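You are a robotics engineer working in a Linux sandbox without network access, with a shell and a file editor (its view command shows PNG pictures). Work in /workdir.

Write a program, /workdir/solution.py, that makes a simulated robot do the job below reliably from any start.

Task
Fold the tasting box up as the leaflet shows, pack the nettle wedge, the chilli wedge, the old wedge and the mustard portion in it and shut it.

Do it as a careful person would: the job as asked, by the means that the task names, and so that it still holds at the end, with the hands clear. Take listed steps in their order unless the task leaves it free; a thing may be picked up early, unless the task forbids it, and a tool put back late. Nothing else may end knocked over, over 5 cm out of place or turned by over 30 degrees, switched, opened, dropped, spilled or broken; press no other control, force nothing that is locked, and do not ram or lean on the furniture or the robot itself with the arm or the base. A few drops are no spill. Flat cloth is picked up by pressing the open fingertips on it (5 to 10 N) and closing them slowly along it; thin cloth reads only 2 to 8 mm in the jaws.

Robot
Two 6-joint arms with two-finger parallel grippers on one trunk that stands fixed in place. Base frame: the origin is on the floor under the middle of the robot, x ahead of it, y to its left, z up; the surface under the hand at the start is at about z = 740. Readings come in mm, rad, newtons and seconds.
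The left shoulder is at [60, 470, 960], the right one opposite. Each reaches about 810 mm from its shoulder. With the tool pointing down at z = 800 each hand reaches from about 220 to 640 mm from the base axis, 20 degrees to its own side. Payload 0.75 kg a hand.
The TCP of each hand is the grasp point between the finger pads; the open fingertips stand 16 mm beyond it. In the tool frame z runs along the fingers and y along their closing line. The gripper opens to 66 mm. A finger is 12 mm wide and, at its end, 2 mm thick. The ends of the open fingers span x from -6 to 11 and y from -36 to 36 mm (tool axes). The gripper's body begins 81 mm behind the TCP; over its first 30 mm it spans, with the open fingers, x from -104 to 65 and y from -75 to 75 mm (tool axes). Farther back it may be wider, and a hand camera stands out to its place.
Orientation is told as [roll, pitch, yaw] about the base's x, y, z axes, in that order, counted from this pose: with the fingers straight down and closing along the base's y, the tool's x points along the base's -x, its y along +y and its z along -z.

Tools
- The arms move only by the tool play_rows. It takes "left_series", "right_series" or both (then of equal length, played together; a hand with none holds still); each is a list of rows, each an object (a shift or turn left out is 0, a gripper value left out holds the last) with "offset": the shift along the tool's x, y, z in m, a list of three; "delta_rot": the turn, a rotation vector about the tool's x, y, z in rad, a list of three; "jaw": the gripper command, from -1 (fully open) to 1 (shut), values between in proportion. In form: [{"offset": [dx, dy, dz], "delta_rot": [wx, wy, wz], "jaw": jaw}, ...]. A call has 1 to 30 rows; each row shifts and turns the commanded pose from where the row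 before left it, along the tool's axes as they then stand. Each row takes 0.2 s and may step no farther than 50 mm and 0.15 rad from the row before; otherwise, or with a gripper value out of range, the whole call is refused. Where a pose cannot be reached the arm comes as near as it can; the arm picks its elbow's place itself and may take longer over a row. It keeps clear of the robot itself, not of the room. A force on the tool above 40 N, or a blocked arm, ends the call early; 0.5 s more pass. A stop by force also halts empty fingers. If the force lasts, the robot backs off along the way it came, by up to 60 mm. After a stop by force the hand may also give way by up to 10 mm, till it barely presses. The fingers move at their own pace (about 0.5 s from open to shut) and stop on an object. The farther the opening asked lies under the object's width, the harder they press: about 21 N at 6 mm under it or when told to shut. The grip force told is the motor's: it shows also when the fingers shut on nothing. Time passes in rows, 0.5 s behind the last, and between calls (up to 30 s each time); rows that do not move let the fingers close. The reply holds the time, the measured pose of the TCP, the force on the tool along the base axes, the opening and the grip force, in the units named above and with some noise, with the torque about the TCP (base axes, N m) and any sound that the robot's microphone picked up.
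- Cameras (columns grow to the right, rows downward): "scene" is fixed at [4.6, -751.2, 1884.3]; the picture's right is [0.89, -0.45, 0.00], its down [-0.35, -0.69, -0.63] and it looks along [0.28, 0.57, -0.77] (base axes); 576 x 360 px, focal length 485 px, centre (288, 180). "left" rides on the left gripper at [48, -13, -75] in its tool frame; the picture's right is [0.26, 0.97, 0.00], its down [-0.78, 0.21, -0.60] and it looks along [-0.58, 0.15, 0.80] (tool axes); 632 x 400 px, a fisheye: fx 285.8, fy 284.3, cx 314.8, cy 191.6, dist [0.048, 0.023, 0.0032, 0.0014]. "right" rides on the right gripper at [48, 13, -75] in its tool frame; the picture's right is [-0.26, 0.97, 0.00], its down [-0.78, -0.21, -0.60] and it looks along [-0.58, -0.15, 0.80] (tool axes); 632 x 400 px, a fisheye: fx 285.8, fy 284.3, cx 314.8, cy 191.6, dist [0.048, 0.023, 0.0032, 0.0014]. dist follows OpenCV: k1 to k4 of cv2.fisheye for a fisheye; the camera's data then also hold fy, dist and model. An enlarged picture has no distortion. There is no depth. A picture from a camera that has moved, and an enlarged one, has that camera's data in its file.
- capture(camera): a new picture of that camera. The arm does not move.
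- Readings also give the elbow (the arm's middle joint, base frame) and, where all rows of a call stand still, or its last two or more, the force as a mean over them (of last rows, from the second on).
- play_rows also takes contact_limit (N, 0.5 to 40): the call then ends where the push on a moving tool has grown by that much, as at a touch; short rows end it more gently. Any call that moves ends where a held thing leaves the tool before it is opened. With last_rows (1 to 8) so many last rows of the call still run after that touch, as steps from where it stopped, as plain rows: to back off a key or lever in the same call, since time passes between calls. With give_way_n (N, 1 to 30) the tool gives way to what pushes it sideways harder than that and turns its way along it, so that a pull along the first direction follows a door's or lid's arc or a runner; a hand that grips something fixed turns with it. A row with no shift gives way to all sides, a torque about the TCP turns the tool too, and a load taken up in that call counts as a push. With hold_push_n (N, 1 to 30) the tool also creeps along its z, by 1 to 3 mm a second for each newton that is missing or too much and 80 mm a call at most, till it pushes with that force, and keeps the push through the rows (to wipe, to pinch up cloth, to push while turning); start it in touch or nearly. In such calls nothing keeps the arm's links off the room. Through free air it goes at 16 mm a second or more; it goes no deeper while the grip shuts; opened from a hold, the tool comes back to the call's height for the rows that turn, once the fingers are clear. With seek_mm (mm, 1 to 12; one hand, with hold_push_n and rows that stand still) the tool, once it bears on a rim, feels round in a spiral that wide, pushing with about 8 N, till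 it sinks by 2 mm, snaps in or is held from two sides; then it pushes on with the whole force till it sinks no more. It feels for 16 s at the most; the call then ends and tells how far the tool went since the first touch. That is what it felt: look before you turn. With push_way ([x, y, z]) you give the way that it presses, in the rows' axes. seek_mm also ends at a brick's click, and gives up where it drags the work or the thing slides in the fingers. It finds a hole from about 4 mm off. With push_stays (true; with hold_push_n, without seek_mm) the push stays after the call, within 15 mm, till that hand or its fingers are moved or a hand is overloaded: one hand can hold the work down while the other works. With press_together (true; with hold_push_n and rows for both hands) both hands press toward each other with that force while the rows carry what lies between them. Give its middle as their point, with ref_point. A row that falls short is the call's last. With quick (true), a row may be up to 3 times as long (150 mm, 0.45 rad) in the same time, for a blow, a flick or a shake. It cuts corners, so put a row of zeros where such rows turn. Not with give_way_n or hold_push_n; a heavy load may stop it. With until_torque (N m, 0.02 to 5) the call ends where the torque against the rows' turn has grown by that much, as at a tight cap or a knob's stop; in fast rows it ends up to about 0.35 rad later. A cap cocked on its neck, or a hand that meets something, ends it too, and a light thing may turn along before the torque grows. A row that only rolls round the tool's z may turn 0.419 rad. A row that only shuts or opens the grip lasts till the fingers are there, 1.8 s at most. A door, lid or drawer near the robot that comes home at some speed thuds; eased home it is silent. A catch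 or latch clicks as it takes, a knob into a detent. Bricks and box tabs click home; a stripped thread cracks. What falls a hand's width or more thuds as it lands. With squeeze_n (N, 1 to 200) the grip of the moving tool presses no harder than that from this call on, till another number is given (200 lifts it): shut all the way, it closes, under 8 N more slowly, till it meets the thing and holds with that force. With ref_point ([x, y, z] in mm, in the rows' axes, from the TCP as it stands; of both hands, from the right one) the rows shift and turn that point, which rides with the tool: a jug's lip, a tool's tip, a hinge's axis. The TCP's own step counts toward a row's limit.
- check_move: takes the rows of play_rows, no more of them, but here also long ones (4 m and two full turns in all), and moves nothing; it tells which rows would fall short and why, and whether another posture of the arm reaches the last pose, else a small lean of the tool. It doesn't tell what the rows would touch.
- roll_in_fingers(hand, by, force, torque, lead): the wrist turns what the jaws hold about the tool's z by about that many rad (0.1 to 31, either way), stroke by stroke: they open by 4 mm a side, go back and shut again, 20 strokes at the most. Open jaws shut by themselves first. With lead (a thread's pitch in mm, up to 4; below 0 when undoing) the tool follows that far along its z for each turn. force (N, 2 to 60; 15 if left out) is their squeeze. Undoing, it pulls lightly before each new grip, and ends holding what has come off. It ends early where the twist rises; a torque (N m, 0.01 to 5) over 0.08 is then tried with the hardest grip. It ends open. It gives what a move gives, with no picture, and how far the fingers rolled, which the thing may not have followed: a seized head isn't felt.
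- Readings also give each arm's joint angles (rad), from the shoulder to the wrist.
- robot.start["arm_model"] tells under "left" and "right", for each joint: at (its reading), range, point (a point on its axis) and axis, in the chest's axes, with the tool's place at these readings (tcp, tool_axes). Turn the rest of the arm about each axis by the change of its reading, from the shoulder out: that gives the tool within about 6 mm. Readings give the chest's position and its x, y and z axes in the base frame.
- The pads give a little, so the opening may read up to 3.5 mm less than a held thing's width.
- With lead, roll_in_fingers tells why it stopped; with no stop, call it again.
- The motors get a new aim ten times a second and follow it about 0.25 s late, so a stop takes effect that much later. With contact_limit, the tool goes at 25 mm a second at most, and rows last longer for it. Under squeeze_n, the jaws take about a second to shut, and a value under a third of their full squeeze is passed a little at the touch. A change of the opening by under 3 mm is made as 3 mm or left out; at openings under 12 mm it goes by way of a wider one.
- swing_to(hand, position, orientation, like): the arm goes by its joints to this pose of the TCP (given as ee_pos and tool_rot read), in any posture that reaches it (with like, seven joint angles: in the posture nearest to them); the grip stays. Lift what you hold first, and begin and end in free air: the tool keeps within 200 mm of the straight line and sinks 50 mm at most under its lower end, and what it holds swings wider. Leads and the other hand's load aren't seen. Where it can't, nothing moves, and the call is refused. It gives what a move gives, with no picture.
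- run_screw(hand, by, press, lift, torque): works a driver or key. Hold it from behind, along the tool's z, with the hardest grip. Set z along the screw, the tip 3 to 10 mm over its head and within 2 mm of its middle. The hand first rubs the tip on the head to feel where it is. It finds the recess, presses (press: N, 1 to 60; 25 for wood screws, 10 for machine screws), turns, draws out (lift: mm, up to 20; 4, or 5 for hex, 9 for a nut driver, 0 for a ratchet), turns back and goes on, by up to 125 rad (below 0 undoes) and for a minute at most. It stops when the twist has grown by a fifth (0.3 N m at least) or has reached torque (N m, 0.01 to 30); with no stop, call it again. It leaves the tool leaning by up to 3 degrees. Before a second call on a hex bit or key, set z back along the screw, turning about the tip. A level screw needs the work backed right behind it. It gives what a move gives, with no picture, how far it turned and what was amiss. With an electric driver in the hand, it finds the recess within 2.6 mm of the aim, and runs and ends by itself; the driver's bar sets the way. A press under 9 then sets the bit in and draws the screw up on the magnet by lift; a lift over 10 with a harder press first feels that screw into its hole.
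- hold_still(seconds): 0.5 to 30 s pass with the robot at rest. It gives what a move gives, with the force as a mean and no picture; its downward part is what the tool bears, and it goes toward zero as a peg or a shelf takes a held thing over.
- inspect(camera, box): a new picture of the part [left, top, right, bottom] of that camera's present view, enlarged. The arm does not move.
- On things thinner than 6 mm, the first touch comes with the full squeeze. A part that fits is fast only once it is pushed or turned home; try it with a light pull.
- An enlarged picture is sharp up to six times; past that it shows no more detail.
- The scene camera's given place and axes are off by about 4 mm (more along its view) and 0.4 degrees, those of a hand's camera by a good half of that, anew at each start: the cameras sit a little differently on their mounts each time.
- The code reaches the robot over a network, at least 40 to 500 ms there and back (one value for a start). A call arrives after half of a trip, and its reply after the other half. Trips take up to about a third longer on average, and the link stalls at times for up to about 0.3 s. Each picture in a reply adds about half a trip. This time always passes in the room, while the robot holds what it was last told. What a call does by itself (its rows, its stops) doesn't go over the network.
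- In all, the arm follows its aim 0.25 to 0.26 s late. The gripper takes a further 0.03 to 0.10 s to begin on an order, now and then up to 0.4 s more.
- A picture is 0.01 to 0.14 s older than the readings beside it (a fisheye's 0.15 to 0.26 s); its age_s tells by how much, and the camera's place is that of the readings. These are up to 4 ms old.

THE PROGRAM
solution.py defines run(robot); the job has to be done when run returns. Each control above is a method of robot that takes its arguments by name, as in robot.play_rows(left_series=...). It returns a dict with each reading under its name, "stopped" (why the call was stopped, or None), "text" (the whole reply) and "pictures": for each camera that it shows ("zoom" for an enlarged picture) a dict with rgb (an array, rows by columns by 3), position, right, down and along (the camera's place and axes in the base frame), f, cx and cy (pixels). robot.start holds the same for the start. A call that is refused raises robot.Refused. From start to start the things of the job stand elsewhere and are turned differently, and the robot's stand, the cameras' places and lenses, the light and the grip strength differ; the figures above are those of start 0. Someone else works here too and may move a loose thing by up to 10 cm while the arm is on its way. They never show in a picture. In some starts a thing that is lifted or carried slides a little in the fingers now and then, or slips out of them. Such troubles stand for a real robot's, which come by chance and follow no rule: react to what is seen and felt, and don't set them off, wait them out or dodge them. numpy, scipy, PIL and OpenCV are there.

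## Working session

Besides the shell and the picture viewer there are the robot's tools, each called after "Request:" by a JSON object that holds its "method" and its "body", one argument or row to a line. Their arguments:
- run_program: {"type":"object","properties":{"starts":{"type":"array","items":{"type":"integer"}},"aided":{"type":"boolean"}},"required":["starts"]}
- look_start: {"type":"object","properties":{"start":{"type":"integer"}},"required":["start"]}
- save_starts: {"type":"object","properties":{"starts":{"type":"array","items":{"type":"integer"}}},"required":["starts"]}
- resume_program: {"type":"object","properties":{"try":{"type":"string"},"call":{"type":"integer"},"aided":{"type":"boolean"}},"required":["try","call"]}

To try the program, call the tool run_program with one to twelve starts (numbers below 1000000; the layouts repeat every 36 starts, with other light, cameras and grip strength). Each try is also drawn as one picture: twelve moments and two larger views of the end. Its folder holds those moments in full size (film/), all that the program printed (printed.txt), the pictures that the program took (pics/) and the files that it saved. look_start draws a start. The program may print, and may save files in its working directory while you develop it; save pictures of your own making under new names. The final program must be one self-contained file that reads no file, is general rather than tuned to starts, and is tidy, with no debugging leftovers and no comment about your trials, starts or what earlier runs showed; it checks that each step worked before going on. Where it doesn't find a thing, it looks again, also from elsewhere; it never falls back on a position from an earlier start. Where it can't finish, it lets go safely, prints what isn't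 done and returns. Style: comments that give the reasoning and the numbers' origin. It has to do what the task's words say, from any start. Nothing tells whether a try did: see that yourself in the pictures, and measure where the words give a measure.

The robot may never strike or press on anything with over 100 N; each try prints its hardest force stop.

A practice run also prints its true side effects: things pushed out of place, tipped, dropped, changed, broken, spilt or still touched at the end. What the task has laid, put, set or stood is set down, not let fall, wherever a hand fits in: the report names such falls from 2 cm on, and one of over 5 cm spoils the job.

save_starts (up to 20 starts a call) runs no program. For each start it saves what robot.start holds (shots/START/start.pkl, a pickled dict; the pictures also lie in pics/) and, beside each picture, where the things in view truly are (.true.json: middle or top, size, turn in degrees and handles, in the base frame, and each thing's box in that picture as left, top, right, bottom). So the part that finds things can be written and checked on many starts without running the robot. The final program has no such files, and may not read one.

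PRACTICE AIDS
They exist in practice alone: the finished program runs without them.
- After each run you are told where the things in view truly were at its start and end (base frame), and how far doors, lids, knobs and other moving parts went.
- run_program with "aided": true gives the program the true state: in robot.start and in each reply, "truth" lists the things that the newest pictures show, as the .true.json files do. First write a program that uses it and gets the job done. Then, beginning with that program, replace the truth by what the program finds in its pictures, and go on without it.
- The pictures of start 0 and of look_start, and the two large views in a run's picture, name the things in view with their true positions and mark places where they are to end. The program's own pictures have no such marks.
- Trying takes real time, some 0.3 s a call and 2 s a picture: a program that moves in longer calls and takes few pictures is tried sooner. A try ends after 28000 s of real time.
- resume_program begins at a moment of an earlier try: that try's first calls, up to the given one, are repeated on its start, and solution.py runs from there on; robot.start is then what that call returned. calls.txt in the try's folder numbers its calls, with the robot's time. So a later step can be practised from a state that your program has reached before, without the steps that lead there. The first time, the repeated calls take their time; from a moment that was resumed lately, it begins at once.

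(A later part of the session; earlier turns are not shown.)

View /workdir/dev/v.png

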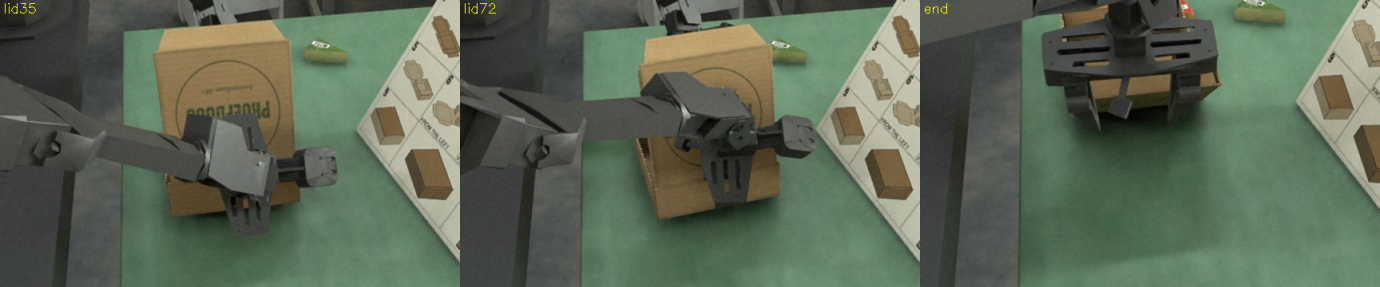

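```bash
cd /workdir; ls; ls dev dev/src dev/exp; wc -l dev/src/*.py
```

```text
__pycache__
dev
pics
runs
shots
solution.py
start0
dev:
alltruth.pkl
build.sh
cal1.py
cal2.py
cal3.py
cal4.pkl
cal4.py
col1.py
col2.py
dry.py
exp
fit1.py
geom.py
gripviews.pkl
k1.py
kin0.py
lag1.py
lag2.py
lag3.py
leaf.py
lib0.py
list_starts.py
load.py
m0.png
m1.png
m2.png
old
p.sh
plot.py
rect0.py
servo1.py
servo2.py
snaps.py
src
t1.py
t2.py
top.py
v.png
v2.png
vis0.py
which

dev/exp:
d1.py
e1.py
e10.py
e11.py
e12.py
e13.py
e14.py
e15.py
e16.py
e17.py
e18.py
e19.py
e2.py
e20.py
e21.py
e22.py
e23.py
e24.py
e25.py
e26.py
e27.py
e28.py
e29.py
e3.py
e30.py
e31.py
e32.py
e33.py
e34.py
e35.py
e36.py
e37.py
e4.py
e5.py
e6.py
e7.py
e8.py
e9.py

dev/src:
10_base.py
20_arm.py
30_vision.py
35_box.py
40_blank.py
50_robot.py
60_fold.py
70_job.py
90_dev.py
   84 dev/src/10_base.py
  148 dev/src/20_arm.py
   75 dev/src/30_vision.py
   91 dev/src/35_box.py
  231 dev/src/40_blank.py
  225 dev/src/50_robot.py
  400 dev/src/60_fold.py
   38 dev/src/70_job.py
  142 dev/src/90_dev.py
 1434 total
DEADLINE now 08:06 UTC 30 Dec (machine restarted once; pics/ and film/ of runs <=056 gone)
Run 056: colour thresholds fail on starts 8, 14 (need adaptive). Straddle FAILS on 13 and 10 (fragile) -> try direct lift w/ holder and N~14. ck: 056_start13 call 74 ck_drag, 056_start10 call 82 ck_drag. dev/alltruth.pkl = truth of all 36 layouts.
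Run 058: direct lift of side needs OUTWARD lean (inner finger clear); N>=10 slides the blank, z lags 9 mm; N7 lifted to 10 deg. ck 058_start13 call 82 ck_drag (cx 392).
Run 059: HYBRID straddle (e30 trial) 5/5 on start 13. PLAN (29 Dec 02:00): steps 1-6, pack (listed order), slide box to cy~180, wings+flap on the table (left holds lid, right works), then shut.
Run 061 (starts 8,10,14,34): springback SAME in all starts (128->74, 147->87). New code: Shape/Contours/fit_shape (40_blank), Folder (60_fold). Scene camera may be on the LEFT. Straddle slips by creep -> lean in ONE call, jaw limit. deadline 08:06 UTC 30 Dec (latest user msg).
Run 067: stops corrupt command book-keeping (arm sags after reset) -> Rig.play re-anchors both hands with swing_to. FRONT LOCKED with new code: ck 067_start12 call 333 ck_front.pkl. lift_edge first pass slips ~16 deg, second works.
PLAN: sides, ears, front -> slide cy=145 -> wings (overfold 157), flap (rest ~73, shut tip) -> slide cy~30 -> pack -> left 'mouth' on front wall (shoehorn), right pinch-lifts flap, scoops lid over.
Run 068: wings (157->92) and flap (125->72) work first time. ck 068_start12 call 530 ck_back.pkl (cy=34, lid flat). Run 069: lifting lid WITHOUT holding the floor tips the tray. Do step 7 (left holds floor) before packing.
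```

```bash
cd /workdir; cat dev/src/10_base.py dev/src/20_arm.py dev/src/30_vision.py dev/src/35_box.py
```

```text
"""Fold the tasting box, pack it and shut it."""
import re

import cv2
import numpy as np
from scipy.ndimage import map_coordinates
from scipy.spatial.transform import Rotation

TABLE = 740.0            # height of the table top (mm), from the task sheet
UP, NONE = np.array([0.0, 0.0, 1.0]), np.zeros(3)
rad, deg = np.radians, np.degrees


class Trouble(Exception):
    """A step did not work, and trying again would not help."""


class Stopped(Trouble):
    """The robot ended a move early."""


# ---------------------------------------------------------------------------------------------
# Poses are 4 x 4 matrices in mm.
# ---------------------------------------------------------------------------------------------

def vec(*a):
    return np.array(a, float)


def unit(v):
    v = np.asarray(v, float)
    return v / (np.linalg.norm(v, axis=-1, keepdims=True) + 1e-12)


def turn(w):
    """Rotation matrix of a rotation vector."""
    return cv2.Rodrigues(np.array(w, float))[0]


def turn_of(R):
    return Rotation.from_matrix(R).as_rotvec()


def pose(p=(0, 0, 0), R=None):
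    T = np.eye(4)
    T[:3, 3] = p
    if R is not None:
        T[:3, :3] = R
    return T


def inverse(T):
    return pose(-T[:3, :3].T @ T[:3, 3], T[:3, :3].T)


def apply(T, X):
    return np.asarray(X, float) @ T[:3, :3].T + T[:3, 3]


def about(point, w):
    """The turn by the rotation vector w about a point."""
    R = turn(w)
    return pose(point - R @ point, R)


def small(x, point=np.zeros(3)):
    """A correction of x[:3] mm and x[3:] degrees about a point."""
    return pose(x[:3]) @ about(point, rad(x[3:]))


def flat(x, y, yaw):
    """The frame of something that lies on the table."""
    return pose((x, y, TABLE), turn(UP * yaw))


def between(A, B, s):
    return pose(A[:3, 3] + s * (B[:3, 3] - A[:3, 3]),
                A[:3, :3] @ turn(s * turn_of(A[:3, :3].T @ B[:3, :3])))


def gap(A, B):
    """Distance (mm) and angle (rad) between two poses."""
    return (np.linalg.norm(A[:3, 3] - B[:3, 3]),
            np.linalg.norm(turn_of(A[:3, :3].T @ B[:3, :3])))


# ---------------------------------------------------------------------------------------------
# The arms
# ---------------------------------------------------------------------------------------------

HANDS = ("left", "right")
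TOOL_DOWN = np.diag([-1.0, 1.0, -1.0])      # the tool's axes at roll = pitch = yaw = 0
UPPER_ARM = vec(59.5, 0, 300)               # link lengths, from robot.start["arm_model"]
FOREARM, WRIST_TO_TCP = 300.0, 199.8
Q_MIN = vec(-3.054, -1.815, 0.035, -3.054, -1.833, -3.054)
Q_MAX = vec(3.054, 1.222, 3.107, 3.054, 2.199, 3.054)
TIP = vec(2.5, 0, 16)                       # middle of the shut fingertips, in the tool frame
# Each joint sags under the weight that it bears, and stops short of its command by its friction,
# which grows with that weight. The numbers are fitted to the joints' readings in free air; with
# them in the command, the tool's error falls from 8 mm to 1 mm.
WEIGHTS = vec(2.26 / 300, 4.66 / 300, 1.0)            # of elbow, wrist (per mm) and hand
SAG = rad([0, 0.13, 0.13, 0.45, 0.33, 0])             # per unit of their moment
FRICTION, FRICTION_BY_SAG = rad([0.26, 0.16, 0.17, 0.07, 0.05, 0.31]), 0.47
STIFFNESS = 1000 * vec(90, 265, 240, 55, 100, 30)     # N mm per rad, from pressing on a table


def about_y(a):
    c, s = np.cos(a), np.sin(a)
    return np.array([[c, 0, s], [0, 1, 0], [-s, 0, c]])


def about_z(a):
    c, s = np.cos(a), np.sin(a)
    return np.array([[c, -s, 0], [s, c, 0], [0, 0, 1]])


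class Arm:
    """Kinematics and state of one arm.

    `nominal` poses are those that the robot reads and is commanded in. True poses follow from
    them by `error`: six joint offsets, the pose of the arm's foot and that of its camera.
    """

    def __init__(self, name, start):
        self.name = name
        self.side = 1 if name == "left" else -1
        self.shoulder = vec(60, 470 * self.side, 960)
        self.signs = vec(-self.side, 1, 1, -self.side, 1, -self.side)
        self.error = np.zeros(18)
        self.read(start)
        self.mount = inverse(self.nominal(self.q)) @ camera_pose(start["pictures"][name])
        self.bias = np.zeros(6)             # what the command has to make up for besides sag
        self.jaw = 66.0
        self.restart(self.nominal(self.q), self.q)

    def restart(self, command, aim):
        self.command = command              # the pose that the robot adds the next row to
        self.aim = aim                      # where the joints are meant to be
        self.push = np.zeros(3)             # the force that the fingertips are meant to push with
        self.strain = np.zeros(6)           # how far the command lies beyond the aim for that
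        self.way = np.zeros(6)              # the way each joint last went, -1 to 1

    def read(self, reply):
        name = self.name
        R = Rotation.from_euler("xyz", reply[name + "_tool_rot"]).as_matrix() @ TOOL_DOWN
        joints = np.array(reply[name + "_joint angles"])[[0, 1, 3, 4, 5, 6]] * self.signs
        # The pose is read more finely than the joints, but fixes them badly near a singularity.
        q = self.joints_for(pose(reply[name + "_ee_pos"], R), joints)
        self.q = q if q is not None and np.abs(q - joints).max() < 0.005 else joints
        self.width = reply[name + "_gripper_width"]
        self.force = np.array(reply[name + "_wrist_force"])

    def links(self, q):
        """Elbow, wrist and the tool's axes."""
        A = about_z(q[0]) @ about_y(q[1])
        B = A @ about_y(q[2])
        elbow = self.shoulder + A @ UPPER_ARM
        return elbow, elbow + B[:, 2] * FOREARM, B @ about_z(q[3]) @ about_y(q[4]) @ about_z(q[5])

    def nominal(self, q):
        _, wrist, R = self.links(q)
        return pose(wrist + R[:, 2] * WRIST_TO_TCP, R)

    def joints_for(self, T, near):
        """Elbow-up joints for a nominal pose, the wrist as near as can be to `near`."""
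        w = T[:3, 3] - WRIST_TO_TCP * T[:3, 2] - self.shoulder
        upper, crook = np.linalg.norm(UPPER_ARM), np.arctan2(UPPER_ARM[0], UPPER_ARM[2])
        c = (w @ w - upper ** 2 - FOREARM ** 2) / (2 * upper * FOREARM)
        if abs(c) > 1:
            return None
        bend = np.arccos(c)
        q1 = np.arctan2(w[1], w[0])
        q2 = (np.arctan2(np.hypot(w[0], w[1]), w[2]) - crook
              - np.arctan2(FOREARM * np.sin(bend), upper + FOREARM * c))
        q3 = bend + crook
        M = (about_z(q1) @ about_y(q2 + q3)).T @ T[:3, :3]
        both = [vec(q1, q2, q3, np.arctan2(s * M[1, 2], s * M[0, 2]),
                    s * np.arccos(np.clip(M[2, 2], -1, 1)), np.arctan2(s * M[2, 1], -s * M[2, 0]))
                for s in (1, -1)]
        return both[0] if near is None else min(both, key=lambda q: np.abs(q - near).sum())

    def tool(self, q=None, error=None):
        """The tool's true pose."""
        e = self.error if error is None else error
        return small(e[6:12], self.shoulder) @ self.nominal((self.q if q is None else q) + rad(e[:6]))

    def camera(self, q, error=None):
        e = self.error if error is None else error
        return self.tool(q, e) @ self.mount @ small(e[12:])

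    def tip(self):
        return apply(self.tool(), TIP)

    def solve(self, T, near=None):
        """The joints, as they are read, that put the tool truly at T; None if there are none."""
        offsets = rad(self.error[:6])
        q = self.joints_for(inverse(small(self.error[6:12], self.shoulder)) @ T,
                            None if near is None else near + offsets)
        if q is None:
            return None
        q = q - offsets
        # With the elbow straighter than 0.2 rad, the allowance for friction would be out of reach.
        fits = (q > Q_MIN + 0.03).all() and (q < Q_MAX - 0.03).all() and q[2] > 0.4
        return q if fits else None

    def loads(self, q, push):
        """How far the joints give under the arm's weight, and under a push of the fingertips."""
        def energies(q):
            elbow, wrist, R = self.links(q)
            tip = wrist + R @ (TIP + UP * WRIST_TO_TCP)
            return vec(WEIGHTS @ (elbow[2], wrist[2], R[2, 2]), tip @ push)

        slopes = (np.array([energies(q + d) for d in np.eye(6) * 1e-4]) - energies(q)) / 1e-4
        return slopes[:, 0] * SAG, slopes[:, 1] / STIFFNESS

    def row(self, q, jaw=None, push=None):
        """The row that takes the joints to q, and pushes there. It moves the book-keeping on."""
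        self.push = np.zeros(3) if push is None else push
        sag, strain = self.loads(q, self.push)
        self.way = np.clip(self.way + (q + strain - self.aim - self.strain) / rad(0.08), -1, 1)
        self.aim, self.strain = q, strain
        friction = FRICTION + FRICTION_BY_SAG * np.abs(sag + strain)
        command = self.nominal(q + sag + strain + friction * self.way + self.bias)
        # A row may be 50 mm and 0.15 rad long; the next one makes up for what is cut off.
        command = between(self.command, command, 1 / max(1, *np.divide(gap(self.command, command), (49, 0.147))))
        step = inverse(self.command) @ command
        self.command = command
        row = {"offset": (step[:3, 3] / 1000).tolist(), "delta_rot": turn_of(step[:3, :3]).tolist()}
        if jaw is not None and jaw != self.jaw:
            self.jaw = jaw
            row["jaw"] = float(np.clip(1 - jaw / 33, -1, 1))
        return row


# ---------------------------------------------------------------------------------------------
# Pictures
# ---------------------------------------------------------------------------------------------

# Colours are told by log(red / green) and log(blue / green), which shade hardly changes. Each
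# picture is balanced so that the table has its usual colour, the mean over many lights.
TABLE_HUE, CARD_HUE = vec(-0.27, -0.20), vec(0.13, -0.28)


def camera_pose(picture):
    R = np.stack([picture["right"], picture["down"], picture["along"]], 1)
    return pose(picture["position"], Rotation.from_matrix(R).as_matrix())


class View:
    """A picture, the true pose T of its camera, and the colour measures taken from it.

    `mount` is the camera's pose on its tool, if it rides on one.
    """

    def __init__(self, picture, T, mount=None):
        self.lens = {k: picture[k] for k in ("f", "fy", "cx", "cy", "dist") if k in picture}
        self.T, self.mount = T, mount
        self.rgb = cv2.GaussianBlur(picture["rgb"].astype(np.float32), (0, 0), 0.7)
        logs = np.log(self.rgb + 4)
        self.light = logs.mean(2)
        self.hue = logs[..., ::2] - logs[..., 1:2]
        # Where the table has to be, it is the greenest thing of any size.
        hues = np.stack([self.on_table(self.hue[..., k], (300, 600), 560)[2].ravel() for k in (0, 1)], 1)
        lights = self.on_table(self.light, (300, 600), 560)[2].ravel()
        hues, lights = hues[lights > np.log(60)], lights[lights > np.log(60)]
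        self.table_light = np.log(120)
        if len(hues) > 50:
            table = hues[:, 0] < np.percentile(hues[:, 0], 5) + 0.1
            cast = np.median(hues[table], 0) - TABLE_HUE
            if cast[0] < 0.22:
                self.hue, self.table_light = self.hue - cast, np.median(lights[table])
        # Red against blue, scaled to 0 on the table and 1 on card; the grey robot reads 0.15.
        self.card = (self.hue - TABLE_HUE) @ (1, -1) / ((CARD_HUE - TABLE_HUE) @ (1, -1))
        # Green against red: 1 on the table, 0 on card and 0.3 on grey.
        self.green = (CARD_HUE[0] - self.hue[..., 0]) / (CARD_HUE[0] - TABLE_HUE[0])

    def project(self, X, T=None):
        T = self.T if T is None else T
        Y = (X - T[:3, 3]) @ T[:3, :3]
        lens = self.lens
        if lens.get("dist") is not None:
            r = np.hypot(Y[..., 0], Y[..., 1]) + 1e-9
            t = np.arctan2(r, Y[..., 2])
            s = t * np.polyval(np.r_[lens["dist"][::-1], 1], t * t) / r
        else:
            s = 1 / np.maximum(Y[..., 2], 1.0)
        return np.stack([lens["f"] * Y[..., 0] * s + lens["cx"],
                         lens.get("fy", lens["f"]) * Y[..., 1] * s + lens["cy"]], -1)

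    def sample(self, image, px):
        """The image's values at pixels; nan outside it."""
        return map_coordinates(image, [px[..., 1] - 0.5, px[..., 0] - 0.5], order=1, cval=np.nan)

    def unhidden(self, X):
        """Which points are sure not to be hidden by the robot: those above or between the open
        fingers, whose lower edges run from x = -8 at the tips back at a slope of 0.36."""
        if self.mount is None:
            return np.zeros(len(X), bool)
        eye, rays = self.mount[:3, 3], (X - self.T[:3, 3]) @ self.T[:3, :3] @ self.mount[:3, :3].T
        edge = vec(1, 0, -0.36)
        reach = (vec(-8, 0, 16) - eye) @ edge / np.minimum(rays @ edge, -1e-6)
        return (rays[:, 0] > -0.36 * rays[:, 2]) | (np.abs(eye[1] + reach * rays[:, 1]) < 29)

    def on_table(self, image, depth=(100, 900), width=760, cell=4.0):
        """An image laid onto the table's plane: the cells' x and y, and the values."""
        x, y = np.meshgrid(np.arange(*depth, cell), np.arange(-width, width, cell), indexing="ij")
        return x, y, self.sample(image, self.project(np.stack([x, y, np.full_like(x, TABLE)], -1)))


# ---------------------------------------------------------------------------------------------
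# The box as a set of hinged panels
# ---------------------------------------------------------------------------------------------
# The box frame has its origin on the table under the middle of the box's floor. Its u axis
# points away from the robot and v to the robot's left, where the front wall is. The sizes are
# measured in pictures of the flat blank.

CARD = 2.8               # thickness of the card (mm); it hinges about its middle
U, V = vec(1, 0, 0), vec(0, 1, 0)


def crease(origin, out):
    """The frame of a crease: x points out along its flat panel, y along the crease, z up."""
    return pose(origin, np.stack([out, np.cross(UP, out), UP], 1))


class Panel:
    def __init__(self, parent, at, out, corners):
        self.parent = parent
        self.crease = crease((*at, 0), out)
        self.corners = np.c_[corners, np.zeros(len(corners))]
        self.length = ((self.corners - self.crease[:3, 3]) @ out).max()
        edges = np.roll(self.corners, -1, 0) - self.corners
        self.outward = unit(np.cross(edges, UP))
        self.outward *= np.sign(self.outward[0] @ (self.corners[0] - self.corners.mean(0)))
        self.bounds = (self.outward * self.corners).sum(1)
        # Points every 5 mm along the edges, in the middle of the card, and the ways out from them.
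        rim = [(corner + unit(edge) * s + UP * CARD / 2, out)
               for corner, edge, out in zip(self.corners, edges, self.outward)
               for s in np.arange(4, np.linalg.norm(edge) - 3.9, 5)]
        self.rim, self.rim_out = np.reshape(rim, (-1, 2, 3)).transpose(1, 0, 2)
        grid = np.mgrid[-150:150:3.0, -380:220:3.0, CARD / 2:CARD:CARD].reshape(3, -1).T
        self.face = grid[(grid @ self.outward.T < self.bounds).all(1)]


def strip(*half):
    """An outline that is the same on both sides of the v axis."""
    return list(half) + [(-u, v) for u, v in half[::-1]]


PANELS = {
    "floor": Panel(None, (0, 0), V, strip((91.5, -96.5), (91.5, 96.5))),
    "front": Panel("floor", (0, 96.5), V, strip((91.5, 96.5), (91.5, 149.6))),
    "top": Panel("front", (0, 149.6), V, strip((89, 149.6), (89, 156.4))),
    "inner": Panel("top", (0, 156.4), V, strip((89, 156.4), (86.5, 209.4))),
    "back": Panel("floor", (0, -96.5), -V, strip((91.5, -149.5), (91.5, -96.5))),
    "lid": Panel("back", (0, -149.5), -V, strip((87, -332.7), (87, -149.5))),
    "flap": Panel("lid", (0, -332.7), -V, strip((70.5, -377.3), (82.5, -332.7))),
}
for where, s in (("near", -1), ("far", 1)):
    PANELS[where + " side"] = Panel("floor", (91.5 * s, 0), U * s, np.multiply(
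        [(91.5, -93.2), (145, -93.2), (145, 93.2), (91.5, 93.2)], (s, 1)))
    for end, t in (("front", 1), ("back", -1)):
        PANELS[f"{where} {end} ear"] = Panel(where + " side", (118 * s, 93.2 * t), V * t, np.multiply(
            [(94, 93.2), (143.2, 93.2), (143.2, 133.5), (133, 153.5), (94, 153.5)], (s, t)))
    PANELS[where + " tab"] = Panel("inner", (50 * s, 209.4), V, np.multiply(
        [(34, 209.4), (67, 209.4), (66, 212.4), (35, 212.4)], (s, 1)))
    PANELS[where + " wing"] = Panel("lid", (87 * s, -240), U * s, np.multiply(
        [(87, -326), (132.4, -307.6), (132.4, -203), (122, -184), (112, -170), (100, -158),
         (87, -154.3)], (s, 1)))


def folded(angles):
    """For each panel, the move from its place in the flat blank to where the angles put it."""
    moves = {None: np.eye(4)}
    for name, panel in PANELS.items():
        hinge = panel.crease[:3, 3] + UP * CARD / 2
        moves[name] = moves[panel.parent] @ about(hinge, -panel.crease[:3, 1] * rad(angles.get(name, 0)))
    return moves


class Shape:
    """The box as it stands: its place (x, y, yaw) and the angles of its creases in degrees."""

    def __init__(self, place, angles=()):
        self.place, self.angles = np.array(place, float), dict(angles)
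        self.frame = flat(*place)

    def moves(self):
        return {name: self.frame @ move for name, move in folded(self.angles).items() if name}

    def values(self, free):
        return np.r_[self.place[:2], deg(self.place[2]), [self.angles.get(name, 0) for name in free]]

    def with_values(self, free, x):
        return Shape((x[0], x[1], rad(x[2])), {**self.angles, **dict(zip(free, x[3:]))})

    def corners(self):
        return np.vstack([apply(move, PANELS[name].corners) for name, move in self.moves().items()])
```

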